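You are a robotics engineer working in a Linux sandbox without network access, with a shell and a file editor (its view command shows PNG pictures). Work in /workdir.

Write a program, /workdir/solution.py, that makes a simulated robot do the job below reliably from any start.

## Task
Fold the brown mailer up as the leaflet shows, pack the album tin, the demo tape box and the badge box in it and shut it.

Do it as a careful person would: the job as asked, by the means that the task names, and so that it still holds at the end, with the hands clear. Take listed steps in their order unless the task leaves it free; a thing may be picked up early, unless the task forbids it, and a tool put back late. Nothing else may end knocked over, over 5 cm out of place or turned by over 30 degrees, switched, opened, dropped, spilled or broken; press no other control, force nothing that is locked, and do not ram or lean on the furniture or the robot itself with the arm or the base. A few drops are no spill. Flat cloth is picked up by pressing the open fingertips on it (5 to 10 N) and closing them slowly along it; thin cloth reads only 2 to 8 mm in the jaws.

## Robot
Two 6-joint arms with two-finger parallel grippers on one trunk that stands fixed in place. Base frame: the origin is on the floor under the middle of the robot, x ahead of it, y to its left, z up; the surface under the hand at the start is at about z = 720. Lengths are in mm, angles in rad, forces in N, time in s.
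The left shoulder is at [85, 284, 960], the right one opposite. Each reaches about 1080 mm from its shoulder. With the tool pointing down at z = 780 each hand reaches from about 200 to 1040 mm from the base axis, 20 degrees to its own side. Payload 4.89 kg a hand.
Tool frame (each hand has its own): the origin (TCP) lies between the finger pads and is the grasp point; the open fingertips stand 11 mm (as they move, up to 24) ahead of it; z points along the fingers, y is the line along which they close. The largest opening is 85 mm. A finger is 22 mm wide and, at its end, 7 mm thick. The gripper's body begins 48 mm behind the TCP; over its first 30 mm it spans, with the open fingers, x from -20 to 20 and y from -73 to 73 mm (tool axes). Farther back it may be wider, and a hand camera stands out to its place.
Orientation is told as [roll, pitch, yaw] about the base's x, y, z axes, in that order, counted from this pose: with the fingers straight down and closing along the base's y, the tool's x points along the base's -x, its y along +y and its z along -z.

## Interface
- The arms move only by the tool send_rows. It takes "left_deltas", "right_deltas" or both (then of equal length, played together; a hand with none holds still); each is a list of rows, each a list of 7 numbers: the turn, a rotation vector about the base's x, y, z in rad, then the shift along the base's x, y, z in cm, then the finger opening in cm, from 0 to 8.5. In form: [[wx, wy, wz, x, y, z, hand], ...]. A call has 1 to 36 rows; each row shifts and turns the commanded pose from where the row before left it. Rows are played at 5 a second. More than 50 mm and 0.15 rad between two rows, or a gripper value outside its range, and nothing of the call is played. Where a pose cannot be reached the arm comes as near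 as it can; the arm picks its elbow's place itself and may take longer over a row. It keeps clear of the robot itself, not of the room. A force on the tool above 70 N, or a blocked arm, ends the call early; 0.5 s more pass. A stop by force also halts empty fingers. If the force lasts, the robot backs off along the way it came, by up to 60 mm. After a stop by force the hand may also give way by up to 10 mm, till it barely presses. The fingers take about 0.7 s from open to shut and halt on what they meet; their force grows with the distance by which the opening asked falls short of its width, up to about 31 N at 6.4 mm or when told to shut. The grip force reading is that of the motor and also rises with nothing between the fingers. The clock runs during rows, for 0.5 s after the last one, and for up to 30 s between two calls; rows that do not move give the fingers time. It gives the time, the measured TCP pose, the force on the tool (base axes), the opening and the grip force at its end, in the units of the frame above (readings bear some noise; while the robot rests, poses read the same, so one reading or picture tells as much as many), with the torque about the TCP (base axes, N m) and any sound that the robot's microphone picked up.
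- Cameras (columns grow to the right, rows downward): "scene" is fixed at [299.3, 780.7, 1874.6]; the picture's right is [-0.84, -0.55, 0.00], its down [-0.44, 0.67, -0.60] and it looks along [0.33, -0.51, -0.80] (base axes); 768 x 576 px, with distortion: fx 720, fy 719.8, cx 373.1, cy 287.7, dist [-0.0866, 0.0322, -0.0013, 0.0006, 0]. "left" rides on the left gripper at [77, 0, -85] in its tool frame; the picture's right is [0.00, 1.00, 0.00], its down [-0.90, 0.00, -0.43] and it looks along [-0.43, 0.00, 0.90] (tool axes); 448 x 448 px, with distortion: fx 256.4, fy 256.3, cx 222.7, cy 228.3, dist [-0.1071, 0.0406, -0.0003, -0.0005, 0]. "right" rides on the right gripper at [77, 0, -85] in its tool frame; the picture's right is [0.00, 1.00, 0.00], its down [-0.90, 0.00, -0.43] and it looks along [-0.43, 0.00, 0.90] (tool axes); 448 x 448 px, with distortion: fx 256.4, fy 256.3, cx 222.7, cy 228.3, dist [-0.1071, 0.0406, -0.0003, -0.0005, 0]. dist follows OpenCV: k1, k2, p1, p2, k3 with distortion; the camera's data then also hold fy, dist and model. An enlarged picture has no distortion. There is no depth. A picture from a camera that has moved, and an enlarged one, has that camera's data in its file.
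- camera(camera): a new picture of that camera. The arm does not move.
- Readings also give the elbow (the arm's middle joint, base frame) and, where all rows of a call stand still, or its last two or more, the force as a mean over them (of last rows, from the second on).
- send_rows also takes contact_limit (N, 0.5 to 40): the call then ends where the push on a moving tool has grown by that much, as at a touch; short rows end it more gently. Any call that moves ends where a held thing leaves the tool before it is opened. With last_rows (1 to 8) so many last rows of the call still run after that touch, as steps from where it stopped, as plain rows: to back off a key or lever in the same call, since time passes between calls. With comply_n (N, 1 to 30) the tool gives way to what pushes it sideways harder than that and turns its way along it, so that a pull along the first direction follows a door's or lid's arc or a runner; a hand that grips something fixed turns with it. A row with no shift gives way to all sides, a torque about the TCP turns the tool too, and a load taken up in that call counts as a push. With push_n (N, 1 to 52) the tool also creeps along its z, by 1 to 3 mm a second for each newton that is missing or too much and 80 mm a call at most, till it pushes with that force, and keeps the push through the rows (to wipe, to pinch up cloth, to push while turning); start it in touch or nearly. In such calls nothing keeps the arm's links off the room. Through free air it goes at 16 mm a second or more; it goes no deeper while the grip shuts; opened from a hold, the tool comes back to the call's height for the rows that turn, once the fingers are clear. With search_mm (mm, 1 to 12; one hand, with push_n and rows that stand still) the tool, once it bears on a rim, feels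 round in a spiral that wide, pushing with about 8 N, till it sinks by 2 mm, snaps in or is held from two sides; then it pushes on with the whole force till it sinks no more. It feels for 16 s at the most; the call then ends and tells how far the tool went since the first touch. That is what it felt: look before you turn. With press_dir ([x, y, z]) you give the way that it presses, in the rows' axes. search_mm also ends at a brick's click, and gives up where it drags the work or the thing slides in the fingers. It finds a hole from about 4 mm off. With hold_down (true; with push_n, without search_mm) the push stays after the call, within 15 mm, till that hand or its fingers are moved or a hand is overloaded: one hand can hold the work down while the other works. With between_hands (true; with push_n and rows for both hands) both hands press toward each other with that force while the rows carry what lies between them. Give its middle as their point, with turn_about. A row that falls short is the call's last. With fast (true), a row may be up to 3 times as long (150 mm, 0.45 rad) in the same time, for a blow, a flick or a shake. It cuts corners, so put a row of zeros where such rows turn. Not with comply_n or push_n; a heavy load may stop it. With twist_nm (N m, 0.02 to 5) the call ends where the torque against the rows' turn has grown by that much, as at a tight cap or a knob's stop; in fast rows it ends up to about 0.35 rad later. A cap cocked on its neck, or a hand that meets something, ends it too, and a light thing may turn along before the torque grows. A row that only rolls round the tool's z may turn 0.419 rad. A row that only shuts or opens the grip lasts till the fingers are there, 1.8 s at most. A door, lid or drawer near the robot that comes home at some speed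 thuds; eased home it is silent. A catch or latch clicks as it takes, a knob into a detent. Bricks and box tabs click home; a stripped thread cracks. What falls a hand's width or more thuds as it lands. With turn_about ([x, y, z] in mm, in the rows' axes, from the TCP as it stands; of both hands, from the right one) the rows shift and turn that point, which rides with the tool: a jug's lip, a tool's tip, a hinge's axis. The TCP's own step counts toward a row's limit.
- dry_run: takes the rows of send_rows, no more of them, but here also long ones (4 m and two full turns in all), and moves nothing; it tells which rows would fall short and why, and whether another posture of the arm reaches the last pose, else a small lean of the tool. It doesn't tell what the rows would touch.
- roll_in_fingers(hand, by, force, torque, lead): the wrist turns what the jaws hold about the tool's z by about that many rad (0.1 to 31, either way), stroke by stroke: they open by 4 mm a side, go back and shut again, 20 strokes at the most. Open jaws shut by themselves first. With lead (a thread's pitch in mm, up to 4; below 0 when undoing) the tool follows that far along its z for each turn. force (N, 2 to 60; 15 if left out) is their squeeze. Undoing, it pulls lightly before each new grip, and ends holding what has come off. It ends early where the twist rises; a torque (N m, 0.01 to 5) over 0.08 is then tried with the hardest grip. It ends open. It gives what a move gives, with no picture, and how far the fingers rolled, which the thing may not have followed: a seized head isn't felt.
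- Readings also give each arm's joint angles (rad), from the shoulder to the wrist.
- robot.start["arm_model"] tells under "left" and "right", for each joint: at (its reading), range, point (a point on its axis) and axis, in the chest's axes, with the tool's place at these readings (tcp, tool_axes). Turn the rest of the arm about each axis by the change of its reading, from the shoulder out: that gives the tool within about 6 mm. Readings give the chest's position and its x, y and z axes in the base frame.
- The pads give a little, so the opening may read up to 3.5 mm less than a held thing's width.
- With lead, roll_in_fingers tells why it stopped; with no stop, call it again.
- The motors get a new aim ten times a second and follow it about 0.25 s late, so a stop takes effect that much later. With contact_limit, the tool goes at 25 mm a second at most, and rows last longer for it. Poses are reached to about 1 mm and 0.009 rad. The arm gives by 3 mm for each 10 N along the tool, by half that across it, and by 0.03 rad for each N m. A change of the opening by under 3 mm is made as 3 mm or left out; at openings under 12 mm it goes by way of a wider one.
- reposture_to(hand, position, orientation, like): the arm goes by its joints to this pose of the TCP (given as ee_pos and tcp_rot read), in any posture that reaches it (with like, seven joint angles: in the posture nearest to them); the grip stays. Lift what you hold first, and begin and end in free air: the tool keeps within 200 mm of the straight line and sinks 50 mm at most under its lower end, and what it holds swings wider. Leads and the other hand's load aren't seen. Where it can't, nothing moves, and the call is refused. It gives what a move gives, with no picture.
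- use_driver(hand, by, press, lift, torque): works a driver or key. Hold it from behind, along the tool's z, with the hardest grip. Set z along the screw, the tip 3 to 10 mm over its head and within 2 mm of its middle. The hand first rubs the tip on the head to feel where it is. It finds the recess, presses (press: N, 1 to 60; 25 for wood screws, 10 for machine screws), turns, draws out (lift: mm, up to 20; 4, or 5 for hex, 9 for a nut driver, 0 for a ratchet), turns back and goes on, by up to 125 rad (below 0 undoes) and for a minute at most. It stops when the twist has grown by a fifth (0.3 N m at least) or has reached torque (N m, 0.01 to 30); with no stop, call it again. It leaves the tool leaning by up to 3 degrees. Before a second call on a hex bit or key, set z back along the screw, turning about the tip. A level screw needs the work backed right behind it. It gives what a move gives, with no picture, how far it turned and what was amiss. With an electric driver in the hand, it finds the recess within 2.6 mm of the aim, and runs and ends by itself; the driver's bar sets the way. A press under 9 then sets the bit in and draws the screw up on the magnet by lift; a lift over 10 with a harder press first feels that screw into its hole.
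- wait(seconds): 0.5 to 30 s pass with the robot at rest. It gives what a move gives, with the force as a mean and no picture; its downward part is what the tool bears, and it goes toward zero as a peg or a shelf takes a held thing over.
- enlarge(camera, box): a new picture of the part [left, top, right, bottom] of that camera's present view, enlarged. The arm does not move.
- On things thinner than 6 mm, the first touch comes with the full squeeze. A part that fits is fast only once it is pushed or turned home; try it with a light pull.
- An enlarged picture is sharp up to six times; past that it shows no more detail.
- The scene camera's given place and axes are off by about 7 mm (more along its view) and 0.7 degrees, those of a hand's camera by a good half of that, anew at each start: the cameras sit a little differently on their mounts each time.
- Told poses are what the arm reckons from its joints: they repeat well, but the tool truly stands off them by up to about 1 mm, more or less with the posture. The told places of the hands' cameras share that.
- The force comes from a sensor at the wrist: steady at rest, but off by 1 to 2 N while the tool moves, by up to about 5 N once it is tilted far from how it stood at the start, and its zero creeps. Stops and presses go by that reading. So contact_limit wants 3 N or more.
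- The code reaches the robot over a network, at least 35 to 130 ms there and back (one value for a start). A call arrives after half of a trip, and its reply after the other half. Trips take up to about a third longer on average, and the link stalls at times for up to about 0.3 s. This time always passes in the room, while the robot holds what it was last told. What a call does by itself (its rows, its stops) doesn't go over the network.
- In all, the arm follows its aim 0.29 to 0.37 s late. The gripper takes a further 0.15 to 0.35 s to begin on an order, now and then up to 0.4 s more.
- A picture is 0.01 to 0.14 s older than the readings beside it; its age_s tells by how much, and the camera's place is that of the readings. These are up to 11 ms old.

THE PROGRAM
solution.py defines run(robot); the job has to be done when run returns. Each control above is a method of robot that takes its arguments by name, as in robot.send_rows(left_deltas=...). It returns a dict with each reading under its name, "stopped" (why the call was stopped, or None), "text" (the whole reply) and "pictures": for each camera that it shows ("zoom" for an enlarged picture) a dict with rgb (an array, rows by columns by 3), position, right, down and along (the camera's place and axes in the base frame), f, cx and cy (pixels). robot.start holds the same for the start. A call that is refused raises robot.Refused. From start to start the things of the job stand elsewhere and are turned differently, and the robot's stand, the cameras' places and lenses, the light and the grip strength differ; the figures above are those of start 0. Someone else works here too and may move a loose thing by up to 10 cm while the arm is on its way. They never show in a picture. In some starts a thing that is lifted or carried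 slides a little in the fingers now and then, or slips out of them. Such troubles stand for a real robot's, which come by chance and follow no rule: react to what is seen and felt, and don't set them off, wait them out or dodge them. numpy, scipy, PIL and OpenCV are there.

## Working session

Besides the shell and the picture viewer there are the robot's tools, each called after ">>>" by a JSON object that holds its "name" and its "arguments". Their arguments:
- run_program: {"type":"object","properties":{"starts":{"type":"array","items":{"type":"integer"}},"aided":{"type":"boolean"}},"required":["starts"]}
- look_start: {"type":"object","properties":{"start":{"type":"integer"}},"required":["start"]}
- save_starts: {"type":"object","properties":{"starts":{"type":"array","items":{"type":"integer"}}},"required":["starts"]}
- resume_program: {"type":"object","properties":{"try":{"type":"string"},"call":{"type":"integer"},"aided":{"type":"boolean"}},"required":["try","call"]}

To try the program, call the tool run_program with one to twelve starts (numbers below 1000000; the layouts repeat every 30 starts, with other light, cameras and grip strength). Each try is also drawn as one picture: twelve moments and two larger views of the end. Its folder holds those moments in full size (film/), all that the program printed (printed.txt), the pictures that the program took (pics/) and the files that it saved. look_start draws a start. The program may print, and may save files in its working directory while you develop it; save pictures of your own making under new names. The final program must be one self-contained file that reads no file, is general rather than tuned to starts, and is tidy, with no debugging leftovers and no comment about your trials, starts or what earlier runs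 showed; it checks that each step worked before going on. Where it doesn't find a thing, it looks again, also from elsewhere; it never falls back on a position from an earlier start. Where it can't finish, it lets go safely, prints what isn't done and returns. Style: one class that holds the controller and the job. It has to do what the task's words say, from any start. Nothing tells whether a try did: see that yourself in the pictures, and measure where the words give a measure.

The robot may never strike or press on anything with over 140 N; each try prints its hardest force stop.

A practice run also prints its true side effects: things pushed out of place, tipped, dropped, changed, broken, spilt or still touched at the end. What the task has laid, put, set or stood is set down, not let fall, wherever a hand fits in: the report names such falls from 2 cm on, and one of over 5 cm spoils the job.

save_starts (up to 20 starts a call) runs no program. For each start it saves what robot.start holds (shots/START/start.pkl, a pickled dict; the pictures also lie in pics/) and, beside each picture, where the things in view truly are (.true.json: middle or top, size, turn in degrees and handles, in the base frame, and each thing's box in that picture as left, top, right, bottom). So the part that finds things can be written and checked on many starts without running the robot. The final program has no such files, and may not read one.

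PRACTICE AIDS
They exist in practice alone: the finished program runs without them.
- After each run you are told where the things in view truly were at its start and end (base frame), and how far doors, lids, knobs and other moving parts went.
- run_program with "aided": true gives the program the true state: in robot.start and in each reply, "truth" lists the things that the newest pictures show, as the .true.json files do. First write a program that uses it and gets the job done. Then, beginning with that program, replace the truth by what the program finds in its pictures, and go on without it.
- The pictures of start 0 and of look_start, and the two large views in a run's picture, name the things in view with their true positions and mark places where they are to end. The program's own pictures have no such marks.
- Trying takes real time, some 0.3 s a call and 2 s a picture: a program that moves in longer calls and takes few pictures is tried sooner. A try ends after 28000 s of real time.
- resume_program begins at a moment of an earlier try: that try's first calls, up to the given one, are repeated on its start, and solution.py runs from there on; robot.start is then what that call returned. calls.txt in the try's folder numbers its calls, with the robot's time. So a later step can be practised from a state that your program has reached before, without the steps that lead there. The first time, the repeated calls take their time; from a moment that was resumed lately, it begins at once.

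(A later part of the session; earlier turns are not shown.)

>>> {"name": "run_program", "arguments": {"starts": [4,10,0,3,11,12,13,14,15,16,17,18], "aided": true}}

```text
start 4: the program ran to its end; ended at 590 s after 239 calls; force stops 0; side effects: none; picture: runs/046_start4/film.png
truly, at the start (base frame, mm): brown mailer middle [765.0, 160.0, 721.0], turned -5.0 degrees; album tin middle [691.0, -99.0, 728.0], turned 98.0 degrees; brown mailer inside top [766.0, 164.0, 723.0], turned -5.0 degrees; demo tape box middle [591.0, -99.0, 728.0], turned 79.0 degrees; badge box middle [718.0, -232.0, 728.0], turned -16.0 degrees; brown mailer left lid wing middle [675.0, 364.0, 721.0], turned to 0.0 degrees (shut 90.0, open 0.0); brown mailer left back ear middle [658.0, 267.0, 721.0], turned to 0.0 degrees (shut 90.0, open 0.0); red-dot key middle [678.0, -305.0, 730.0], turned -87.0 degrees; black-dot key middle [673.0, -370.0, 730.0], turned -92.0 degrees; brown mailer lid middle [784.0, 354.0, 721.0], turned to -0.0 degrees (shut 90.0, open 0.0); brown mailer back wall middle [775.0, 258.0, 721.0], turned to -0.0 degrees (shut 90.0, open 0.0); purple-dot key middle [848.0, -305.0, 730.0], turned -88.0 degrees; brown mailer tuck flap middle [793.0, 446.0, 721.0], turned to -0.0 degrees (shut 90.0, open 0.0); yellow-dot key middle [848.0, -370.0, 730.0], turned -93.0 degrees; sharp key middle [643.0, -450.0, 736.0], turned -87.0 degrees; brown mailer left outer wall middle [636.0, 172.0, 721.0], turned to -0.0 degrees (shut 90.0, open 0.0)
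truly, at the end (base frame, mm): brown mailer middle [662.0, 255.0, 721.0], turned -90.0 degrees; brown mailer right wall top middle [661.0, 165.0, 795.0], turned to 84.0 degrees (shut 90.0, open 0.0); brown mailer right front ear middle [627.0, 165.0, 757.0], turned to 89.6 degrees (shut 90.0, open 0.0); brown mailer right outer wall middle [661.0, 161.0, 758.0], turned to 89.7 degrees (shut 90.0, open 0.0); brown mailer right lid wing middle [662.0, 173.0, 766.0], turned to 90.6 degrees (shut 90.0, open 0.0); brown mailer right inner wall middle [661.0, 169.0, 759.0], turned to 95.4 degrees (shut 90.0, open 0.0); brown mailer lid middle [663.0, 255.0, 794.0], turned to 89.8 degrees (shut 90.0, open 0.0); brown mailer left wall top middle [663.0, 345.0, 795.0], turned to 88.7 degrees (shut 90.0, open 0.0); brown mailer back wall middle [723.0, 255.0, 758.0], turned to 90.9 degrees (shut 90.0, open 0.0); brown mailer left lid wing middle [663.0, 337.0, 766.0], turned to 90.0 degrees (shut 90.0, open 0.0); brown mailer left inner wall middle [663.0, 341.0, 759.0], turned to 90.7 degrees (shut 90.0, open 0.0); brown mailer tuck flap middle [603.0, 255.0, 760.0], turned to 89.9 degrees (shut 90.0, open 0.0); brown mailer left outer wall middle [663.0, 349.0, 758.0], turned to 89.6 degrees (shut 90.0, open 0.0); brown mailer front wall middle [600.0, 255.0, 758.0], turned to 89.2 degrees (shut 90.0, open 0.0); red-dot key middle [678.0, -305.0, 730.0], turned -87.0 degrees; purple-dot key middle [848.0, -305.0, 730.0], turned -88.0 degrees
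truly, parts that move: brown mailer left lid wing turns from 90 (shut) to 0 (open) degrees: 0 at the start, -0.2 to 172 on the way, 90 at the end; brown mailer left back ear turns from 90 (shut) to 0 (open) degrees: 0 at the start, -0.7 to 166.5 on the way, 89.6 at the end; brown mailer lid turns from 90 (shut) to 0 (open) degrees: -0 at the start, -34.6 to 89.8 on the way, 89.8 at the end; brown mailer back wall turns from 90 (shut) to 0 (open) degrees: -0 at the start, -0.1 to 134.8 on the way, 90.9 at the end; brown mailer tuck flap turns from 90 (shut) to 0 (open) degrees: -0 at the start, -0 to 109.2 on the way, 89.9 at the end; brown mailer left outer wall turns from 90 (shut) to 0 (open) degrees: -0 at the start, -0 to 90 on the way, 89.6 at the end; brown mailer left wall top turns from 90 (shut) to 0 (open) degrees: 0 at the start, 0 to 98.5 on the way, 88.7 at the end; brown mailer left inner wall turns from 90 (shut) to 0 (open) degrees: 0 at the start, 0 to 109.5 on the way, 90.7 at the end
The mailer is folded, packed and shut.

start 10: the program ran to its end; ended at 547 s after 228 calls; force stops 0; side effects: none; picture: runs/046_start10/film.png
truly, at the start (base frame, mm): brown mailer middle [708.0, 174.0, 721.0], turned -68.0 degrees; album tin middle [595.0, -204.0, 728.0], turned -19.0 degrees; brown mailer inside top [712.0, 175.0, 723.0], turned -68.0 degrees; demo tape box middle [703.0, -158.0, 728.0], turned -100.0 degrees; badge box middle [796.0, -238.0, 728.0], turned -170.0 degrees; red-dot key middle [628.0, -305.0, 730.0], turned -87.0 degrees; black-dot key middle [623.0, -370.0, 730.0], turned -92.0 degrees; sharp key middle [593.0, -450.0, 736.0], turned -87.0 degrees; sharp key middle [593.0, -500.0, 736.0],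 turned -92.0 degrees; brown mailer left wall top middle [646.0, 332.0, 721.0], turned to 0.0 degrees (shut 90.0, open 0.0); brown mailer left outer wall middle [660.0, 295.0, 721.0], turned to -0.0 degrees (shut 90.0, open 0.0); brown mailer left inner wall middle [631.0, 368.0, 721.0], turned to 0.0 degrees (shut 90.0, open 0.0); purple-dot key middle [798.0, -305.0, 730.0], turned -88.0 degrees; brown mailer left front ear middle [575.0, 248.0, 721.0], turned to -0.0 degrees (shut 90.0, open 0.0); brown mailer left back ear middle [755.0, 319.0, 722.0], turned to 0.0 degrees (shut 90.0, open 0.0); yellow-dot key middle [798.0, -370.0, 730.0], turned -93.0 degrees
truly, at the end (base frame, mm): brown mailer right wall top middle [615.0, 168.0, 795.0], turned to 83.1 degrees (shut 90.0, open 0.0); brown mailer right front ear middle [581.0, 170.0, 757.0], turned to 89.6 degrees (shut 90.0, open 0.0); brown mailer right outer wall middle [615.0, 165.0, 758.0], turned to 89.7 degrees (shut 90.0, open 0.0); brown mailer right lid wing middle [616.0, 177.0, 766.0], turned to 90.5 degrees (shut 90.0, open 0.0); brown mailer right inner wall middle [616.0, 172.0, 759.0], turned to 96.3 degrees (shut 90.0, open 0.0); brown mailer lid middle [619.0, 258.0, 794.0], turned to 89.9 degrees (shut 90.0, open 0.0); brown mailer left wall top middle [623.0, 349.0, 795.0], turned to 88.4 degrees (shut 90.0, open 0.0); brown mailer back wall middle [680.0, 256.0, 758.0], turned to 91.0 degrees (shut 90.0, open 0.0); brown mailer left lid wing middle [623.0, 340.0, 766.0], turned to 89.7 degrees (shut 90.0, open 0.0); brown mailer left inner wall middle [623.0, 345.0, 759.0], turned to 91.0 degrees (shut 90.0, open 0.0); brown mailer tuck flap middle [560.0, 261.0, 760.0], turned to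 89.8 degrees (shut 90.0, open 0.0); brown mailer front wall middle [557.0, 261.0, 758.0], turned to 89.3 degrees (shut 90.0, open 0.0); brown mailer left outer wall middle [623.0, 352.0, 758.0], turned to 89.6 degrees (shut 90.0, open 0.0); red-dot key middle [628.0, -305.0, 730.0], turned -87.0 degrees; black-dot key middle [623.0, -370.0, 730.0], turned -92.0 degrees; purple-dot key middle [798.0, -305.0, 730.0], turned -88.0 degrees
truly, parts that move: brown mailer left wall top turns from 90 (shut) to 0 (open) degrees: 0 at the start, 0 to 99.6 on the way, 88.4 at the end; brown mailer left outer wall turns from 90 (shut) to 0 (open) degrees: -0 at the start, -0 to 90.3 on the way, 89.6 at the end; brown mailer left inner wall turns from 90 (shut) to 0 (open) degrees: 0 at the start, 0 to 109.8 on the way, 91 at the end; brown mailer left front ear turns from 90 (shut) to 0 (open) degrees: -0 at the start, -78.8 to 164.8 on the way, 89.5 at the end; brown mailer left back ear turns from 90 (shut) to 0 (open) degrees: 0 at the start, -1.9 to 172 on the way, 89.6 at the end; brown mailer front wall turns from 90 (shut) to 0 (open) degrees: 0 at the start, 0 to 161.8 on the way, 89.3 at the end; brown mailer back wall turns from 90 (shut) to 0 (open) degrees: 0 at the start, -0.1 to 136.8 on the way, 91 at the end; brown mailer right back ear turns from 90 (shut) to 0 (open) degrees: 0 at the start, -1.6 to 171.9 on the way, 89.6 at the end
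The mailer is folded, packed and shut.

start 0: the program crashed; ended at 326 s after 141 calls; force stops 0; side effects: none; picture: runs/046_start0/film.png
truly, at the start (base frame, mm): brown mailer middle [718.0, 236.0, 721.0], turned -103.0 degrees; album tin middle [639.0, -85.0, 728.0], turned 43.0 degrees; brown mailer inside top [721.0, 235.0, 723.0], turned -103.0 degrees; demo tape box middle [808.0, -11.0, 728.0], turned -162.0 degrees; badge box middle [939.0, -36.0, 728.0], turned -79.0 degrees; brown mailer left front ear middle [651.0, 373.0, 721.0], turned to -0.0 degrees (shut 90.0, open 0.0); red-dot key middle [678.0, -305.0, 730.0], turned -87.0 degrees; brown mailer front wall middle [623.0, 259.0, 721.0], turned to 0.0 degrees (shut 90.0, open 0.0); brown mailer right inner wall middle [669.0, 33.0, 721.0], turned to 0.0 degrees (shut 90.0, open 0.0); black-dot key middle [673.0, -370.0, 730.0], turned -92.0 degrees; brown mailer right wall top middle [678.0, 71.0, 721.0], turned to 0.0 degrees (shut 90.0, open 0.0); brown mailer left outer wall middle [748.0, 362.0, 721.0], turned to 0.0 degrees (shut 90.0, open 0.0); purple-dot key middle [848.0, -305.0, 730.0], turned -88.0 degrees; brown mailer right front ear middle [596.0, 144.0, 721.0], turned to -0.0 degrees (shut 90.0, open 0.0); brown mailer left wall top middle [757.0, 401.0, 721.0], turned to 0.0 degrees (shut 90.0, open 0.0); brown mailer left inner wall middle [766.0, 439.0, 721.0], turned to 0.0 degrees (shut 90.0, open 0.0)
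truly, at the end (base frame, mm): brown mailer middle [642.0, 249.0, 721.0], turned -90.0 degrees; album tin middle [646.0, 250.0, 731.0], turned -1.0 degrees; brown mailer inside top [646.0, 249.0, 723.0], turned -90.0 degrees; demo tape box middle [788.0, 60.0, 728.0], turned -163.0 degrees; badge box middle [939.0, -36.0, 728.0], turned -79.0 degrees; brown mailer tuck flap middle [738.0, 249.0, 944.0], turned to 0.0 degrees (shut 90.0, open 0.0); brown mailer lid middle [718.0, 249.0, 853.0], turned to -11.4 degrees (shut 90.0, open 0.0); brown mailer right lid wing middle [718.0, 140.0, 853.0], turned to -1.3 degrees (shut 90.0, open 0.0); brown mailer left lid wing middle [719.0, 358.0, 853.0], turned to -0.1 degrees (shut 90.0, open 0.0); trackball ball middle [931.0, -166.0, 744.0], turned -39.0 degrees; odds dish middle [931.0, -166.0, 729.0], turned -28.0 degrees; brown mailer right wall top middle [642.0, 159.0, 795.0], turned to 85.1 degrees (shut 90.0, open 0.0); brown mailer left wall top middle [643.0, 340.0, 795.0], turned to 89.6 degrees (shut 90.0, open 0.0); brown mailer back wall middle [704.0, 249.0, 758.0], turned to 89.1 degrees (shut 90.0, open 0.0); brown mailer right outer wall middle [642.0, 156.0, 758.0], turned to 89.6 degrees (shut 90.0, open 0.0); brown mailer right inner wall middle [642.0, 163.0, 759.0], turned to 94.4 degrees (shut 90.0, open 0.0)
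truly, parts that move: brown mailer left front ear turns from 90 (shut) to 0 (open) degrees: -0 at the start, -78.8 to 161.8 on the way, 89.5 at the end; brown mailer front wall turns from 90 (shut) to 0 (open) degrees: 0 at the start, 0 to 161.8 on the way, 89.1 at the end; brown mailer right inner wall turns from 90 (shut) to 0 (open) degrees: 0 at the start, 0 to 108.5 on the way, 94.4 at the end; brown mailer right wall top turns from 90 (shut) to 0 (open) degrees: 0 at the start, 0 to 88.6 on the way, 85.1 at the end; brown mailer left outer wall turns from 90 (shut) to 0 (open) degrees: 0 at the start, 0 to 90.3 on the way, 89.6 at the end; brown mailer right front ear turns from 90 (shut) to 0 (open) degrees: -0 at the start, -78.8 to 158 on the way, 89.5 at the end; brown mailer left wall top turns from 90 (shut) to 0 (open) degrees: 0 at the start, 0 to 99.6 on the way, 89.6 at the end; brown mailer left inner wall turns from 90 (shut) to 0 (open) degrees: 0 at the start, 0 to 106.9 on the way, 89.8 at the end
Traceback (most recent call last):
  File "solution.py", line 1080, in run
    Dev(robot).run()
    ~~~~~~~~~~~~~~^^
  File "solution.py", line 289, in run
    step()
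    ~~~~^^
  File "solution.py", line 783, in pack_all
    self.pack(name, level)
    ~~~~~~~~~^^^^^^^^^^^^^
  File "solution.py", line 792, in pack
    grasp, width, upright = self.pick(name)
                            ~~~~~~~~~^^^^^^
  File "solution.py", line 866, in pick
    failed += [pose @ grasp] * stayed
              ~~~~~~~~~~~~~~~^~~~~~~~
TypeError: can't multiply sequence by non-int of type 'numpy.bool'

start 3: the program ran to its end; ended at 543 s after 231 calls; force stops 0; side effects: none; picture: runs/046_start3/film.png
truly, at the start (base frame, mm): brown mailer middle [693.0, 250.0, 721.0], turned -86.0 degrees; album tin middle [687.0, -98.0, 728.0], turned 117.0 degrees; brown mailer inside top [697.0, 250.0, 723.0], turned -86.0 degrees; demo tape box middle [878.0, -47.0, 728.0], turned -122.0 degrees; badge box middle [793.0, -59.0, 728.0], turned -85.0 degrees; red-dot key middle [678.0, -255.0, 730.0], turned -87.0 degrees; brown mailer left front ear middle [588.0, 360.0, 721.0], turned to -0.0 degrees (shut 90.0, open 0.0); brown mailer front wall middle [596.0, 242.0, 721.0], turned to 0.0 degrees (shut 90.0, open 0.0); black-dot key middle [673.0, -320.0, 730.0], turned -92.0 degrees; brown mailer left outer wall middle [683.0, 380.0, 721.0], turned to 0.0 degrees (shut 90.0, open 0.0); brown mailer right inner wall middle [710.0, 41.0, 721.0], turned to 0.0 degrees (shut 90.0, open 0.0); brown mailer left wall top middle [680.0, 419.0, 721.0], turned to 0.0 degrees (shut 90.0, open 0.0); purple-dot key middle [848.0, -255.0, 730.0], turned -88.0 degrees; brown mailer left inner wall middle [677.0, 458.0, 721.0], turned to 0.0 degrees (shut 90.0, open 0.0); sharp key middle [643.0, -400.0, 736.0], turned -87.0 degrees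; brown mailer right wall top middle [707.0, 81.0, 721.0], turned to 0.0 degrees (shut 90.0, open 0.0)
truly, at the end (base frame, mm): brown mailer right wall top middle [664.0, 158.0, 795.0], turned to 84.4 degrees (shut 90.0, open 0.0); brown mailer right front ear middle [630.0, 159.0, 757.0], turned to 89.6 degrees (shut 90.0, open 0.0); brown mailer right outer wall middle [664.0, 154.0, 758.0], turned to 89.7 degrees (shut 90.0, open 0.0); brown mailer right lid wing middle [665.0, 166.0, 765.0], turned to 90.6 degrees (shut 90.0, open 0.0); brown mailer right inner wall middle [664.0, 162.0, 759.0], turned to 95.0 degrees (shut 90.0, open 0.0); brown mailer lid middle [666.0, 248.0, 793.0], turned to 90.6 degrees (shut 90.0, open 0.0); brown mailer left wall top middle [668.0, 338.0, 795.0], turned to 89.4 degrees (shut 90.0, open 0.0); brown mailer back wall middle [727.0, 247.0, 758.0], turned to 91.0 degrees (shut 90.0, open 0.0); brown mailer left lid wing middle [669.0, 330.0, 765.0], turned to 90.1 degrees (shut 90.0, open 0.0); brown mailer left inner wall middle [668.0, 334.0, 759.0], turned to 90.1 degrees (shut 90.0, open 0.0); brown mailer tuck flap middle [607.0, 249.0, 758.0], turned to 89.1 degrees (shut 90.0, open 0.0); brown mailer front wall middle [604.0, 249.0, 758.0], turned to 89.3 degrees (shut 90.0, open 0.0); brown mailer left outer wall middle [668.0, 341.0, 758.0], turned to 89.6 degrees (shut 90.0, open 0.0); red-dot key middle [678.0, -255.0, 730.0], turned -87.0 degrees; black-dot key middle [673.0, -320.0, 730.0], turned -92.0 degrees; purple-dot key middle [848.0, -255.0, 730.0], turned -88.0 degrees
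truly, parts that move: brown mailer left front ear turns from 90 (shut) to 0 (open) degrees: -0 at the start, -78.8 to 166.3 on the way, 89.5 at the end; brown mailer front wall turns from 90 (shut) to 0 (open) degrees: 0 at the start, 0 to 161.8 on the way, 89.3 at the end; brown mailer left outer wall turns from 90 (shut) to 0 (open) degrees: 0 at the start, 0 to 90.3 on the way, 89.6 at the end; brown mailer right inner wall turns from 90 (shut) to 0 (open) degrees: 0 at the start, 0 to 109.9 on the way, 95 at the end; brown mailer left wall top turns from 90 (shut) to 0 (open) degrees: 0 at the start, 0 to 99.6 on the way, 89.4 at the end; brown mailer left inner wall turns from 90 (shut) to 0 (open) degrees: 0 at the start, 0 to 100.9 on the way, 90.1 at the end; brown mailer right wall top turns from 90 (shut) to 0 (open) degrees: 0 at the start, 0 to 91.9 on the way, 84.4 at the end; brown mailer back wall turns from 90 (shut) to 0 (open) degrees: -0 at the start, -0 to 136.3 on the way, 91 at the end
The mailer is folded, packed and shut.

start 11: the program ran to its end; ended at 595 s after 241 calls; force stops 0; side effects: none; picture: runs/046_start11/film.png
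truly, at the start (base frame, mm): brown mailer middle [720.0, 276.0, 721.0], turned -112.0 degrees; album tin middle [677.0, -106.0, 728.0], turned 36.0 degrees; brown mailer inside top [723.0, 274.0, 723.0], turned -112.0 degrees; demo tape box middle [970.0, -9.0, 728.0], turned 39.0 degrees; badge box middle [779.0, -105.0, 728.0], turned 111.0 degrees; brown mailer left front ear middle [673.0, 421.0, 721.0], turned to -0.0 degrees (shut 90.0, open 0.0); brown mailer front wall middle [629.0, 312.0, 721.0], turned to 0.0 degrees (shut 90.0, open 0.0); brown mailer left outer wall middle [768.0, 396.0, 721.0], turned to 0.0 degrees (shut 90.0, open 0.0); brown mailer left wall top middle [783.0, 433.0, 721.0], turned to 0.0 degrees (shut 90.0, open 0.0); brown mailer left inner wall middle [797.0, 470.0, 721.0], turned to 0.0 degrees (shut 90.0, open 0.0); red-dot key middle [728.0, -205.0, 730.0], turned -87.0 degrees; brown mailer left back ear middle [853.0, 349.0, 721.0], turned to 0.0 degrees (shut 90.0, open 0.0); black-dot key middle [723.0, -270.0, 730.0], turned -92.0 degrees; brown mailer right front ear middle [586.0, 202.0, 721.0], turned to -0.0 degrees (shut 90.0, open 0.0); sharp key middle [693.0, -350.0, 736.0], turned -87.0 degrees; brown mailer back wall middle [811.0, 239.0, 721.0], turned to -0.0 degrees (shut 90.0, open 0.0)
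truly, at the end (base frame, mm): brown mailer right wall top middle [693.0, 122.0, 795.0], turned to 84.2 degrees (shut 90.0, open 0.0); brown mailer right front ear middle [659.0, 123.0, 757.0], turned to 89.6 degrees (shut 90.0, open 0.0); brown mailer right outer wall middle [693.0, 119.0, 758.0], turned to 89.7 degrees (shut 90.0, open 0.0); brown mailer right lid wing middle [695.0, 131.0, 766.0], turned to 91.1 degrees (shut 90.0, open 0.0); brown mailer right inner wall middle [694.0, 126.0, 759.0], turned to 95.2 degrees (shut 90.0, open 0.0); brown mailer lid middle [696.0, 212.0, 793.0], turned to 90.2 degrees (shut 90.0, open 0.0); brown mailer left wall top middle [698.0, 303.0, 795.0], turned to 89.1 degrees (shut 90.0, open 0.0); brown mailer back wall middle [757.0, 211.0, 758.0], turned to 90.9 degrees (shut 90.0, open 0.0); red-dot key middle [728.0, -205.0, 730.0], turned -87.0 degrees; brown mailer left lid wing middle [699.0, 294.0, 766.0], turned to 90.7 degrees (shut 90.0, open 0.0); brown mailer left inner wall middle [698.0, 299.0, 759.0], turned to 90.3 degrees (shut 90.0, open 0.0); brown mailer tuck flap middle [637.0, 214.0, 759.0], turned to 89.5 degrees (shut 90.0, open 0.0); brown mailer left outer wall middle [699.0, 306.0, 758.0], turned to 89.6 degrees (shut 90.0, open 0.0); brown mailer front wall middle [634.0, 214.0, 758.0], turned to 89.3 degrees (shut 90.0, open 0.0); black-dot key middle [723.0, -270.0, 730.0], turned -92.0 degrees; purple-dot key middle [898.0, -205.0, 730.0], turned -88.0 degrees
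truly, parts that move: brown mailer left front ear turns from 90 (shut) to 0 (open) degrees: -0 at the start, -78.8 to 166.7 on the way, 89.5 at the end; brown mailer front wall turns from 90 (shut) to 0 (open) degrees: 0 at the start, 0 to 161.8 on the way, 89.3 at the end; brown mailer left outer wall turns from 90 (shut) to 0 (open) degrees: 0 at the start, 0 to 90.3 on the way, 89.6 at the end; brown mailer left wall top turns from 90 (shut) to 0 (open) degrees: 0 at the start, 0 to 99.6 on the way, 89.1 at the end; brown mailer left inner wall turns from 90 (shut) to 0 (open) degrees: 0 at the start, 0 to 109.6 on the way, 90.3 at the end; brown mailer left back ear turns from 90 (shut) to 0 (open) degrees: 0 at the start, -1.3 to 169.9 on the way, 89.6 at the end; brown mailer right front ear turns from 90 (shut) to 0 (open) degrees: -0 at the start, -78.8 to 160 on the way, 89.6 at the end; brown mailer back wall turns from 90 (shut) to 0 (open) degrees: -0 at the start, -0.1 to 136.2 on the way, 90.9 at the end
The mailer is folded, packed and shut.

start 12: the program crashed; ended at 341 s after 145 calls; force stops 0; side effects: none; picture: runs/046_start12/film.png
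truly, at the start (base frame, mm): brown mailer middle [737.0, 179.0, 721.0], turned -60.0 degrees; album tin middle [608.0, -70.0, 728.0], turned 91.0 degrees; brown mailer inside top [741.0, 181.0, 723.0], turned -60.0 degrees; demo tape box middle [728.0, -101.0, 728.0], turned -46.0 degrees; badge box middle [950.0, 49.0, 728.0], turned 26.0 degrees; brown mailer left inner wall middle [634.0, 361.0, 721.0], turned to 0.0 degrees (shut 90.0, open 0.0); brown mailer left wall top middle [653.0, 327.0, 721.0], turned to 0.0 degrees (shut 90.0, open 0.0); brown mailer left outer wall middle [673.0, 292.0, 721.0], turned to 0.0 degrees (shut 90.0, open 0.0); brown mailer left back ear middle [763.0, 329.0, 721.0], turned to 0.0 degrees (shut 90.0, open 0.0); red-dot key middle [678.0, -205.0, 730.0], turned -87.0 degrees; black-dot key middle [673.0, -270.0, 730.0], turned -92.0 degrees; brown mailer left front ear middle [595.0, 234.0, 721.0], turned to -0.0 degrees (shut 90.0, open 0.0); brown mailer left lid wing middle [852.0, 371.0, 721.0], turned to 0.0 degrees (shut 90.0, open 0.0); sharp key middle [643.0, -350.0, 736.0], turned -87.0 degrees; brown mailer back wall middle [822.0, 228.0, 721.0], turned to -0.0 degrees (shut 90.0, open 0.0); sharp key middle [643.0, -400.0, 736.0], turned -92.0 degrees
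truly, at the end (base frame, mm): brown mailer middle [645.0, 249.0, 721.0], turned -90.0 degrees; album tin middle [649.0, 249.0, 731.0], turned 0.0 degrees; brown mailer inside top [649.0, 249.0, 723.0], turned -90.0 degrees; demo tape box middle [735.0, -6.0, 728.0], turned -56.0 degrees; badge box middle [950.0, 49.0, 728.0], turned 26.0 degrees; brown mailer tuck flap middle [739.0, 249.0, 944.0], turned to 0.0 degrees (shut 90.0, open 0.0); brown mailer lid middle [720.0, 249.0, 853.0], turned to -11.3 degrees (shut 90.0, open 0.0); red-dot key middle [678.0, -205.0, 730.0], turned -87.0 degrees; trackball ball middle [884.0, -111.0, 744.0], turned 3.0 degrees; purple-dot key middle [848.0, -205.0, 730.0], turned -88.0 degrees; brown mailer right lid wing middle [719.0, 139.0, 853.0], turned to 0.9 degrees (shut 90.0, open 0.0); brown mailer left lid wing middle [721.0, 358.0, 853.0], turned to -0.1 degrees (shut 90.0, open 0.0); odds dish middle [884.0, -111.0, 729.0], turned 14.0 degrees; black-dot key middle [673.0, -270.0, 730.0], turned -92.0 degrees; yellow-dot key middle [848.0, -270.0, 730.0], turned -93.0 degrees; brown mailer right wall top middle [645.0, 159.0, 795.0], turned to 85.4 degrees (shut 90.0, open 0.0)
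truly, parts that move: brown mailer left inner wall turns from 90 (shut) to 0 (open) degrees: 0 at the start, 0 to 103.1 on the way, 89.6 at the end; brown mailer left wall top turns from 90 (shut) to 0 (open) degrees: 0 at the start, 0 to 99.6 on the way, 89.8 at the end; brown mailer left outer wall turns from 90 (shut) to 0 (open) degrees: 0 at the start, 0 to 90.3 on the way, 89.6 at the end; brown mailer left back ear turns from 90 (shut) to 0 (open) degrees: 0 at the start, -1.4 to 170.1 on the way, 89.5 at the end; brown mailer left front ear turns from 90 (shut) to 0 (open) degrees: -0 at the start, -78.8 to 166.9 on the way, 89.5 at the end; brown mailer left lid wing turns from 90 (shut) to 0 (open) degrees: 0 at the start, -0.6 to 0.2 on the way, -0.1 at the end; brown mailer back wall turns from 90 (shut) to 0 (open) degrees: -0 at the start, -0.1 to 136 on the way, 89.4 at the end; brown mailer front wall turns from 90 (shut) to 0 (open) degrees: 0 at the start, 0 to 161.7 on the way, 89.2 at the end
Traceback (most recent call last):
  File "solution.py", line 1080, in run
    Dev(robot).run()
    ~~~~~~~~~~~~~~^^
  File "solution.py", line 289, in run
    step()
    ~~~~^^
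  File "solution.py", line 783, in pack_all
    self.pack(name, level)
    ~~~~~~~~~^^^^^^^^^^^^^
  File "solution.py", line 792, in pack
    grasp, width, upright = self.pick(name)
                            ~~~~~~~~~^^^^^^
  File "solution.py", line 866, in pick
    failed += [pose @ grasp] * stayed
              ~~~~~~~~~~~~~~~^~~~~~~~
TypeError: can't multiply sequence by non-int of type 'numpy.bool'

start 13: the program ran to its end; ended at 573 s after 243 calls; force stops 0; side effects: none; picture: runs/046_start13/film.png
truly, at the start (base frame, mm): brown mailer middle [719.0, 216.0, 721.0], turned -92.0 degrees; album tin middle [687.0, -126.0, 728.0], turned 71.0 degrees; brown mailer inside top [723.0, 215.0, 723.0], turned -92.0 degrees; demo tape box middle [845.0, -101.0, 728.0], turned -6.0 degrees; badge box middle [880.0, -11.0, 728.0], turned -176.0 degrees; brown mailer front wall middle [621.0, 218.0, 721.0], turned to 0.0 degrees (shut 90.0, open 0.0); red-dot key middle [728.0, -255.0, 730.0], turned -87.0 degrees; brown mailer right front ear middle [619.0, 101.0, 721.0], turned to -0.0 degrees (shut 90.0, open 0.0); brown mailer left front ear middle [625.0, 336.0, 721.0], turned to -0.0 degrees (shut 90.0, open 0.0); brown mailer right inner wall middle [713.0, 7.0, 721.0], turned to 0.0 degrees (shut 90.0, open 0.0); black-dot key middle [723.0, -320.0, 730.0], turned -92.0 degrees; brown mailer right wall top middle [714.0, 46.0, 721.0], turned to 0.0 degrees (shut 90.0, open 0.0); brown mailer right outer wall middle [715.0, 86.0, 721.0], turned to 0.0 degrees (shut 90.0, open 0.0); sharp key middle [693.0, -400.0, 736.0], turned -87.0 degrees; brown mailer left outer wall middle [722.0, 346.0, 721.0], turned to 0.0 degrees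 (shut 90.0, open 0.0); brown mailer left wall top middle [723.0, 385.0, 721.0], turned to 0.0 degrees (shut 90.0, open 0.0)
truly, at the end (base frame, mm): brown mailer right wall top middle [699.0, 127.0, 795.0], turned to 83.3 degrees (shut 90.0, open 0.0); brown mailer right front ear middle [665.0, 130.0, 757.0], turned to 89.6 degrees (shut 90.0, open 0.0); brown mailer right outer wall middle [699.0, 124.0, 758.0], turned to 89.7 degrees (shut 90.0, open 0.0); brown mailer right lid wing middle [700.0, 135.0, 766.0], turned to 90.4 degrees (shut 90.0, open 0.0); brown mailer right inner wall middle [699.0, 131.0, 759.0], turned to 96.1 degrees (shut 90.0, open 0.0); brown mailer lid middle [708.0, 217.0, 793.0], turned to 90.2 degrees (shut 90.0, open 0.0); brown mailer left wall top middle [716.0, 306.0, 795.0], turned to 88.0 degrees (shut 90.0, open 0.0); brown mailer back wall middle [768.0, 211.0, 758.0], turned to 91.0 degrees (shut 90.0, open 0.0); brown mailer left lid wing middle [716.0, 298.0, 766.0], turned to 90.3 degrees (shut 90.0, open 0.0); brown mailer left inner wall middle [716.0, 303.0, 759.0], turned to 91.4 degrees (shut 90.0, open 0.0); brown mailer tuck flap middle [649.0, 222.0, 759.0], turned to 89.4 degrees (shut 90.0, open 0.0); brown mailer left outer wall middle [716.0, 310.0, 758.0], turned to 89.6 degrees (shut 90.0, open 0.0); brown mailer front wall middle [646.0, 222.0, 758.0], turned to 89.3 degrees (shut 90.0, open 0.0); red-dot key middle [728.0, -255.0, 730.0], turned -87.0 degrees; black-dot key middle [723.0, -320.0, 730.0], turned -92.0 degrees; purple-dot key middle [898.0, -255.0, 730.0], turned -88.0 degrees
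truly, parts that move: brown mailer front wall turns from 90 (shut) to 0 (open) degrees: 0 at the start, -0.1 to 161.9 on the way, 89.3 at the end; brown mailer right front ear turns from 90 (shut) to 0 (open) degrees: -0 at the start, -78.8 to 160.8 on the way, 89.6 at the end; brown mailer left front ear turns from 90 (shut) to 0 (open) degrees: -0 at the start, -78.8 to 165.9 on the way, 89.5 at the end; brown mailer right inner wall turns from 90 (shut) to 0 (open) degrees: 0 at the start, 0 to 109.5 on the way, 96.1 at the end; brown mailer right wall top turns from 90 (shut) to 0 (open) degrees: 0 at the start, 0 to 92.1 on the way, 83.3 at the end; brown mailer right outer wall turns from 90 (shut) to 0 (open) degrees: 0 at the start, -0.2 to 90.3 on the way, 89.7 at the end; brown mailer left outer wall turns from 90 (shut) to 0 (open) degrees: 0 at the start, 0 to 90.3 on the way, 89.6 at the end; brown mailer left wall top turns from 90 (shut) to 0 (open) degrees: 0 at the start, 0 to 99.4 on the way, 88 at the end
The mailer is folded, packed and shut.

start 14: the program crashed; ended at 373 s after 157 calls; force stops 0; side effects: none; picture: runs/046_start14/film.png
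truly, at the start (base frame, mm): brown mailer middle [727.0, 172.0, 721.0], turned -71.0 degrees; album tin middle [767.0, -156.0, 728.0], turned -115.0 degrees; brown mailer inside top [731.0, 173.0, 723.0], turned -71.0 degrees; demo tape box middle [934.0, 30.0, 728.0], turned -111.0 degrees; badge box middle [900.0, -136.0, 728.0], turned 129.0 degrees; brown mailer left outer wall middle [685.0, 294.0, 721.0], turned to 0.0 degrees (shut 90.0, open 0.0); brown mailer left front ear middle [597.0, 251.0, 721.0], turned to -0.0 degrees (shut 90.0, open 0.0); brown mailer left wall top middle [672.0, 332.0, 721.0], turned to 0.0 degrees (shut 90.0, open 0.0); brown mailer front wall middle [635.0, 140.0, 721.0], turned to 0.0 degrees (shut 90.0, open 0.0); brown mailer left inner wall middle [659.0, 369.0, 721.0], turned to 0.0 degrees (shut 90.0, open 0.0); brown mailer left back ear middle [780.0, 314.0, 721.0], turned to 0.0 degrees (shut 90.0, open 0.0); brown mailer back wall middle [820.0, 204.0, 721.0], turned to -0.0 degrees (shut 90.0, open 0.0); red-dot key middle [728.0, -255.0, 730.0], turned -87.0 degrees; brown mailer right front ear middle [674.0, 29.0, 721.0], turned to -0.0 degrees (shut 90.0, open 0.0); brown mailer right outer wall middle [769.0, 49.0, 721.0], turned to 0.0 degrees (shut 90.0, open 0.0); brown mailer left lid wing middle [875.0, 338.0, 721.0], turned to 0.0 degrees (shut 90.0, open 0.0)
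truly, at the end (base frame, mm): brown mailer middle [685.0, 215.0, 721.0], turned -91.0 degrees; album tin middle [687.0, 216.0, 731.0], turned 179.0 degrees; brown mailer inside top [689.0, 215.0, 723.0], turned -91.0 degrees; demo tape box middle [934.0, 30.0, 728.0], turned -111.0 degrees; badge box middle [689.0, 215.0, 747.0], turned 179.0 degrees; brown mailer tuck flap middle [776.0, 214.0, 944.0], turned to 0.0 degrees (shut 90.0, open 0.0); brown mailer lid middle [758.0, 214.0, 853.0], turned to -12.2 degrees (shut 90.0, open 0.0); brown mailer left lid wing middle [759.0, 323.0, 853.0], turned to -0.1 degrees (shut 90.0, open 0.0); brown mailer right lid wing middle [757.0, 104.0, 853.0], turned to -0.0 degrees (shut 90.0, open 0.0); trackball ball middle [1031.0, -131.0, 744.0], turned 13.0 degrees; odds dish middle [1031.0, -131.0, 729.0], turned 24.0 degrees; brown mailer right wall top middle [684.0, 124.0, 795.0], turned to 83.7 degrees (shut 90.0, open 0.0); brown mailer left wall top middle [686.0, 305.0, 795.0], turned to 89.7 degrees (shut 90.0, open 0.0); brown mailer right back ear middle [718.0, 124.0, 756.0], turned to 89.6 degrees (shut 90.0, open 0.0); brown mailer back wall middle [746.0, 214.0, 758.0], turned to 90.6 degrees (shut 90.0, open 0.0); brown mailer right inner wall middle [684.0, 128.0, 759.0], turned to 95.7 degrees (shut 90.0, open 0.0)
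truly, parts that move: brown mailer left outer wall turns from 90 (shut) to 0 (open) degrees: 0 at the start, 0 to 90.3 on the way, 89.6 at the end; brown mailer left front ear turns from 90 (shut) to 0 (open) degrees: -0 at the start, -78.8 to 168.9 on the way, 89.5 at the end; brown mailer left wall top turns from 90 (shut) to 0 (open) degrees: 0 at the start, 0 to 99.2 on the way, 89.7 at the end; brown mailer front wall turns from 90 (shut) to 0 (open) degrees: 0 at the start, -0.4 to 162 on the way, 89.3 at the end; brown mailer left inner wall turns from 90 (shut) to 0 (open) degrees: 0 at the start, 0 to 106.5 on the way, 89.7 at the end; brown mailer left back ear turns from 90 (shut) to 0 (open) degrees: 0 at the start, -2.1 to 169 on the way, 89.6 at the end; brown mailer back wall turns from 90 (shut) to 0 (open) degrees: -0 at the start, -0.1 to 137.4 on the way, 90.6 at the end; brown mailer right front ear turns from 90 (shut) to 0 (open) degrees: -0 at the start, -78.8 to 158.1 on the way, 89.6 at the end
Traceback (most recent call last):
  File "solution.py", line 1080, in run
    Dev(robot).run()
    ~~~~~~~~~~~~~~^^
  File "solution.py", line 289, in run
    step()
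    ~~~~^^
  File "solution.py", line 783, in pack_all
    self.pack(name, level)
    ~~~~~~~~~^^^^^^^^^^^^^
  File "solution.py", line 792, in pack
    grasp, width, upright = self.pick(name)
                            ~~~~~~~~~^^^^^^
  File "solution.py", line 866, in pick
    failed += [pose @ grasp] * stayed
              ~~~~~~~~~~~~~~~^~~~~~~~
TypeError: can't multiply sequence by non-int of type 'numpy.bool'

start 15: the program crashed; ended at 338 s after 144 calls; force stops 0; side effects: none; picture: runs/046_start15/film.png
truly, at the start (base frame, mm): brown mailer middle [698.0, 200.0, 721.0], turned -98.0 degrees; album tin middle [899.0, -115.0, 728.0], turned 175.0 degrees; brown mailer inside top [702.0, 199.0, 723.0], turned -98.0 degrees; demo tape box middle [1016.0, 41.0, 728.0], turned -158.0 degrees; badge box middle [777.0, -70.0, 728.0], turned -174.0 degrees; brown mailer left front ear middle [618.0, 330.0, 721.0], turned to -0.0 degrees (shut 90.0, open 0.0); brown mailer left outer wall middle [716.0, 329.0, 721.0], turned to 0.0 degrees (shut 90.0, open 0.0); brown mailer left wall top middle [721.0, 368.0, 721.0], turned to 0.0 degrees (shut 90.0, open 0.0); brown mailer left inner wall middle [726.0, 407.0, 721.0], turned to 0.0 degrees (shut 90.0, open 0.0); brown mailer front wall middle [601.0, 213.0, 721.0], turned to 0.0 degrees (shut 90.0, open 0.0); brown mailer left back ear middle [810.0, 303.0, 721.0], turned to 0.0 degrees (shut 90.0, open 0.0); brown mailer back wall middle [795.0, 187.0, 721.0], turned to -0.0 degrees (shut 90.0, open 0.0); brown mailer right front ear middle [586.0, 96.0, 721.0], turned to -0.0 degrees (shut 90.0, open 0.0); brown mailer left lid wing middle [906.0, 282.0, 721.0], turned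 to 0.0 degrees (shut 90.0, open 0.0); red-dot key middle [728.0, -255.0, 730.0], turned -87.0 degrees; brown mailer right outer wall middle [680.0, 71.0, 721.0], turned to 0.0 degrees (shut 90.0, open 0.0)
truly, at the end (base frame, mm): brown mailer middle [681.0, 216.0, 721.0], turned -90.0 degrees; album tin middle [685.0, 217.0, 731.0], turned 179.0 degrees; brown mailer inside top [685.0, 216.0, 723.0], turned -90.0 degrees; demo tape box middle [1016.0, 41.0, 728.0], turned -158.0 degrees; badge box middle [832.0, -112.0, 728.0], turned -164.0 degrees; brown mailer tuck flap middle [771.0, 216.0, 944.0], turned to 0.0 degrees (shut 90.0, open 0.0); brown mailer lid middle [754.0, 216.0, 853.0], turned to -10.7 degrees (shut 90.0, open 0.0); brown mailer right lid wing middle [754.0, 107.0, 853.0], turned to -1.1 degrees (shut 90.0, open 0.0); brown mailer left lid wing middle [754.0, 325.0, 853.0], turned to 0.0 degrees (shut 90.0, open 0.0); brown mailer right wall top middle [681.0, 126.0, 795.0], turned to 84.1 degrees (shut 90.0, open 0.0); red-dot key middle [728.0, -255.0, 730.0], turned -87.0 degrees; brown mailer right outer wall middle [681.0, 123.0, 758.0], turned to 89.6 degrees (shut 90.0, open 0.0); brown mailer right inner wall middle [681.0, 130.0, 759.0], turned to 95.3 degrees (shut 90.0, open 0.0); brown mailer left wall top middle [681.0, 307.0, 795.0], turned to 88.6 degrees (shut 90.0, open 0.0); purple-dot key middle [898.0, -255.0, 730.0], turned -88.0 degrees; trackball ball middle [1001.0, -86.0, 744.0], turned -10.0 degrees
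truly, parts that move: brown mailer left front ear turns from 90 (shut) to 0 (open) degrees: -0 at the start, -78.7 to 166.9 on the way, 89.5 at the end; brown mailer left outer wall turns from 90 (shut) to 0 (open) degrees: 0 at the start, 0 to 90.3 on the way, 89.6 at the end; brown mailer left wall top turns from 90 (shut) to 0 (open) degrees: 0 at the start, 0 to 99.4 on the way, 88.6 at the end; brown mailer left inner wall turns from 90 (shut) to 0 (open) degrees: 0 at the start, 0 to 109.8 on the way, 90.9 at the end; brown mailer front wall turns from 90 (shut) to 0 (open) degrees: 0 at the start, 0 to 161.7 on the way, 89.2 at the end; brown mailer left back ear turns from 90 (shut) to 0 (open) degrees: 0 at the start, -0.8 to 170.3 on the way, 89.6 at the end; brown mailer back wall turns from 90 (shut) to 0 (open) degrees: -0 at the start, -0.1 to 134.9 on the way, 89.9 at the end; brown mailer right front ear turns from 90 (shut) to 0 (open) degrees: -0 at the start, -78.7 to 158.1 on the way, 89.5 at the end
Traceback (most recent call last):
  File "solution.py", line 1080, in run
    Dev(robot).run()
    ~~~~~~~~~~~~~~^^
  File "solution.py", line 289, in run
    step()
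    ~~~~^^
  File "solution.py", line 783, in pack_all
    self.pack(name, level)
    ~~~~~~~~~^^^^^^^^^^^^^
  File "solution.py", line 792, in pack
    grasp, width, upright = self.pick(name)
                            ~~~~~~~~~^^^^^^
  File "solution.py", line 866, in pick
    failed += [pose @ grasp] * stayed
              ~~~~~~~~~~~~~~~^~~~~~~~
TypeError: can't multiply sequence by non-int of type 'numpy.bool'

start 16: the program ran to its end; ended at 617 s after 242 calls; force stops 0; side effects: none; picture: runs/046_start16/film.png
truly, at the start (base frame, mm): brown mailer middle [683.0, 150.0, 721.0], turned -63.0 degrees; album tin middle [614.0, -204.0, 728.0], turned 155.0 degrees; brown mailer inside top [687.0, 152.0, 723.0], turned -63.0 degrees; demo tape box middle [796.0, -197.0, 728.0], turned -67.0 degrees; badge box middle [961.0, -6.0, 728.0], turned 151.0 degrees; brown mailer left outer wall middle [623.0, 265.0, 721.0], turned to 0.0 degrees (shut 90.0, open 0.0); brown mailer left wall top middle [605.0, 301.0, 721.0], turned to 0.0 degrees (shut 90.0, open 0.0); brown mailer left back ear middle [715.0, 299.0, 721.0], turned to 0.0 degrees (shut 90.0, open 0.0); red-dot key middle [678.0, -305.0, 730.0], turned -87.0 degrees; brown mailer left inner wall middle [587.0, 336.0, 721.0], turned to 0.0 degrees (shut 90.0, open 0.0); black-dot key middle [673.0, -370.0, 730.0], turned -92.0 degrees; brown mailer left front ear middle [543.0, 210.0, 721.0], turned to -0.0 degrees (shut 90.0, open 0.0); brown mailer back wall middle [770.0, 195.0, 721.0], turned to -0.0 degrees (shut 90.0, open 0.0); brown mailer left lid wing middle [806.0, 336.0, 721.0], turned to 0.0 degrees (shut 90.0, open 0.0); sharp key middle [643.0, -450.0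, 736.0], turned -87.0 degrees; brown mailer front wall middle [596.0, 105.0, 721.0], turned to 0.0 degrees (shut 90.0, open 0.0)
truly, at the end (base frame, mm): brown mailer middle [666.0, 250.0, 721.0], turned -91.0 degrees; brown mailer right wall top middle [664.0, 160.0, 795.0], turned to 85.3 degrees (shut 90.0, open 0.0); brown mailer right front ear middle [630.0, 161.0, 757.0], turned to 89.5 degrees (shut 90.0, open 0.0); brown mailer right outer wall middle [664.0, 157.0, 758.0], turned to 89.6 degrees (shut 90.0, open 0.0); brown mailer right lid wing middle [665.0, 169.0, 767.0], turned to 90.7 degrees (shut 90.0, open 0.0); brown mailer right inner wall middle [664.0, 164.0, 759.0], turned to 94.1 degrees (shut 90.0, open 0.0); brown mailer lid middle [667.0, 250.0, 794.0], turned to 89.5 degrees (shut 90.0, open 0.0); brown mailer left wall top middle [669.0, 341.0, 795.0], turned to 89.6 degrees (shut 90.0, open 0.0); brown mailer back wall middle [727.0, 249.0, 758.0], turned to 90.9 degrees (shut 90.0, open 0.0); brown mailer left lid wing middle [669.0, 332.0, 767.0], turned to 91.7 degrees (shut 90.0, open 0.0); brown mailer tuck flap middle [607.0, 252.0, 761.0], turned to 90.2 degrees (shut 90.0, open 0.0); brown mailer left inner wall middle [669.0, 337.0, 759.0], turned to 89.8 degrees (shut 90.0, open 0.0); brown mailer front wall middle [604.0, 252.0, 758.0], turned to 89.3 degrees (shut 90.0, open 0.0); brown mailer left outer wall middle [669.0, 344.0, 758.0], turned to 89.6 degrees (shut 90.0, open 0.0); red-dot key middle [678.0, -305.0, 730.0], turned -87.0 degrees; black-dot key middle [673.0, -370.0, 730.0], turned -92.0 degrees
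truly, parts that move: brown mailer left outer wall turns from 90 (shut) to 0 (open) degrees: 0 at the start, 0 to 90.3 on the way, 89.6 at the end; brown mailer left wall top turns from 90 (shut) to 0 (open) degrees: 0 at the start, 0 to 99.5 on the way, 89.6 at the end; brown mailer left back ear turns from 90 (shut) to 0 (open) degrees: 0 at the start, -1.3 to 169.9 on the way, 89.6 at the end; brown mailer left inner wall turns from 90 (shut) to 0 (open) degrees: 0 at the start, 0 to 106 on the way, 89.8 at the end; brown mailer left front ear turns from 90 (shut) to 0 (open) degrees: -0 at the start, -78.8 to 166.3 on the way, 89.5 at the end; brown mailer back wall turns from 90 (shut) to 0 (open) degrees: -0 at the start, -0 to 136 on the way, 90.9 at the end; brown mailer left lid wing turns from 90 (shut) to 0 (open) degrees: 0 at the start, -0.3 to 172 on the way, 91.7 at the end; brown mailer front wall turns from 90 (shut) to 0 (open) degrees: 0 at the start, -0.1 to 161.8 on the way, 89.3 at the end
The mailer is folded, packed and shut.

start 17: the program ran to its end; ended at 236 s after 102 calls; force stops 0; side effects: band box right side is still touched; band box right inner is still touched; band box front is still touched; picture: runs/046_start17/film.png
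truly, at the start (base frame, mm): brown mailer middle [718.0, 253.0, 721.0], turned -72.0 degrees; album tin middle [647.0, 5.0, 728.0], turned 86.0 degrees; brown mailer inside top [722.0, 254.0, 723.0], turned -72.0 degrees; demo tape box middle [901.0, -11.0, 728.0], turned -98.0 degrees; badge box middle [654.0, -141.0, 728.0], turned 158.0 degrees; brown mailer left front ear middle [590.0, 335.0, 721.0], turned to -0.0 degrees (shut 90.0, open 0.0); brown mailer left outer wall middle [678.0, 376.0, 721.0], turned to 0.0 degrees (shut 90.0, open 0.0); brown mailer left wall top middle [666.0, 414.0, 721.0], turned to 0.0 degrees (shut 90.0, open 0.0); brown mailer front wall middle [625.0, 222.0, 721.0], turned to 0.0 degrees (shut 90.0, open 0.0); brown mailer left inner wall middle [653.0, 451.0, 721.0], turned to 0.0 degrees (shut 90.0, open 0.0); brown mailer left back ear middle [774.0, 394.0, 721.0], turned to 0.0 degrees (shut 90.0, open 0.0); red-dot key middle [728.0, -255.0, 730.0], turned -87.0 degrees; brown mailer back wall middle [811.0, 283.0, 721.0], turned to -0.0 degrees (shut 90.0, open 0.0); brown mailer right front ear middle [662.0, 111.0, 721.0], turned to -0.0 degrees (shut 90.0, open 0.0); black-dot key middle [723.0, -320.0, 730.0], turned -92.0 degrees; brown mailer right outer wall middle [758.0, 129.0, 721.0], turned to 0.0 degrees (shut 90.0, open 0.0)
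truly, at the end (base frame, mm): brown mailer middle [637.0, 234.0, 794.0], turned -83.0 degrees; album tin middle [600.0, -3.0, 728.0], turned 110.0 degrees; brown mailer inside top [640.0, 234.0, 791.0], turned -83.0 degrees; demo tape box middle [901.0, -11.0, 728.0], turned -98.0 degrees; badge box middle [654.0, -141.0, 728.0], turned 158.0 degrees; brown mailer right inner wall middle [684.0, 176.0, 830.0], turned to 91.4 degrees (shut 90.0, open 0.0); brown mailer right front ear middle [657.0, 154.0, 860.0], turned to 89.3 degrees (shut 90.0, open 0.0); brown mailer right wall top middle [709.0, 157.0, 849.0], turned to 53.0 degrees (shut 90.0, open 0.0); brown mailer right outer wall middle [678.0, 148.0, 827.0], turned to 88.6 degrees (shut 90.0, open 0.0); brown mailer right back ear middle [704.0, 151.0, 795.0], turned to 89.2 degrees (shut 90.0, open 0.0); brown mailer front wall middle [627.0, 243.0, 868.0], turned to 81.5 degrees (shut 90.0, open 0.0); brown mailer back wall middle [706.0, 238.0, 759.0], turned to 79.2 degrees (shut 90.0, open 0.0); brown mailer right lid wing middle [810.0, 146.0, 798.0], turned to -1.4 degrees (shut 90.0, open 0.0); brown mailer lid middle [796.0, 253.0, 784.0], turned to -13.4 degrees (shut 90.0, open 0.0); brown mailer left lid wing middle [783.0, 361.0, 769.0], turned to -0.1 degrees (shut 90.0, open 0.0); brown mailer left front ear middle [600.0, 353.0, 865.0], turned to -38.5 degrees (shut 90.0, open 0.0)
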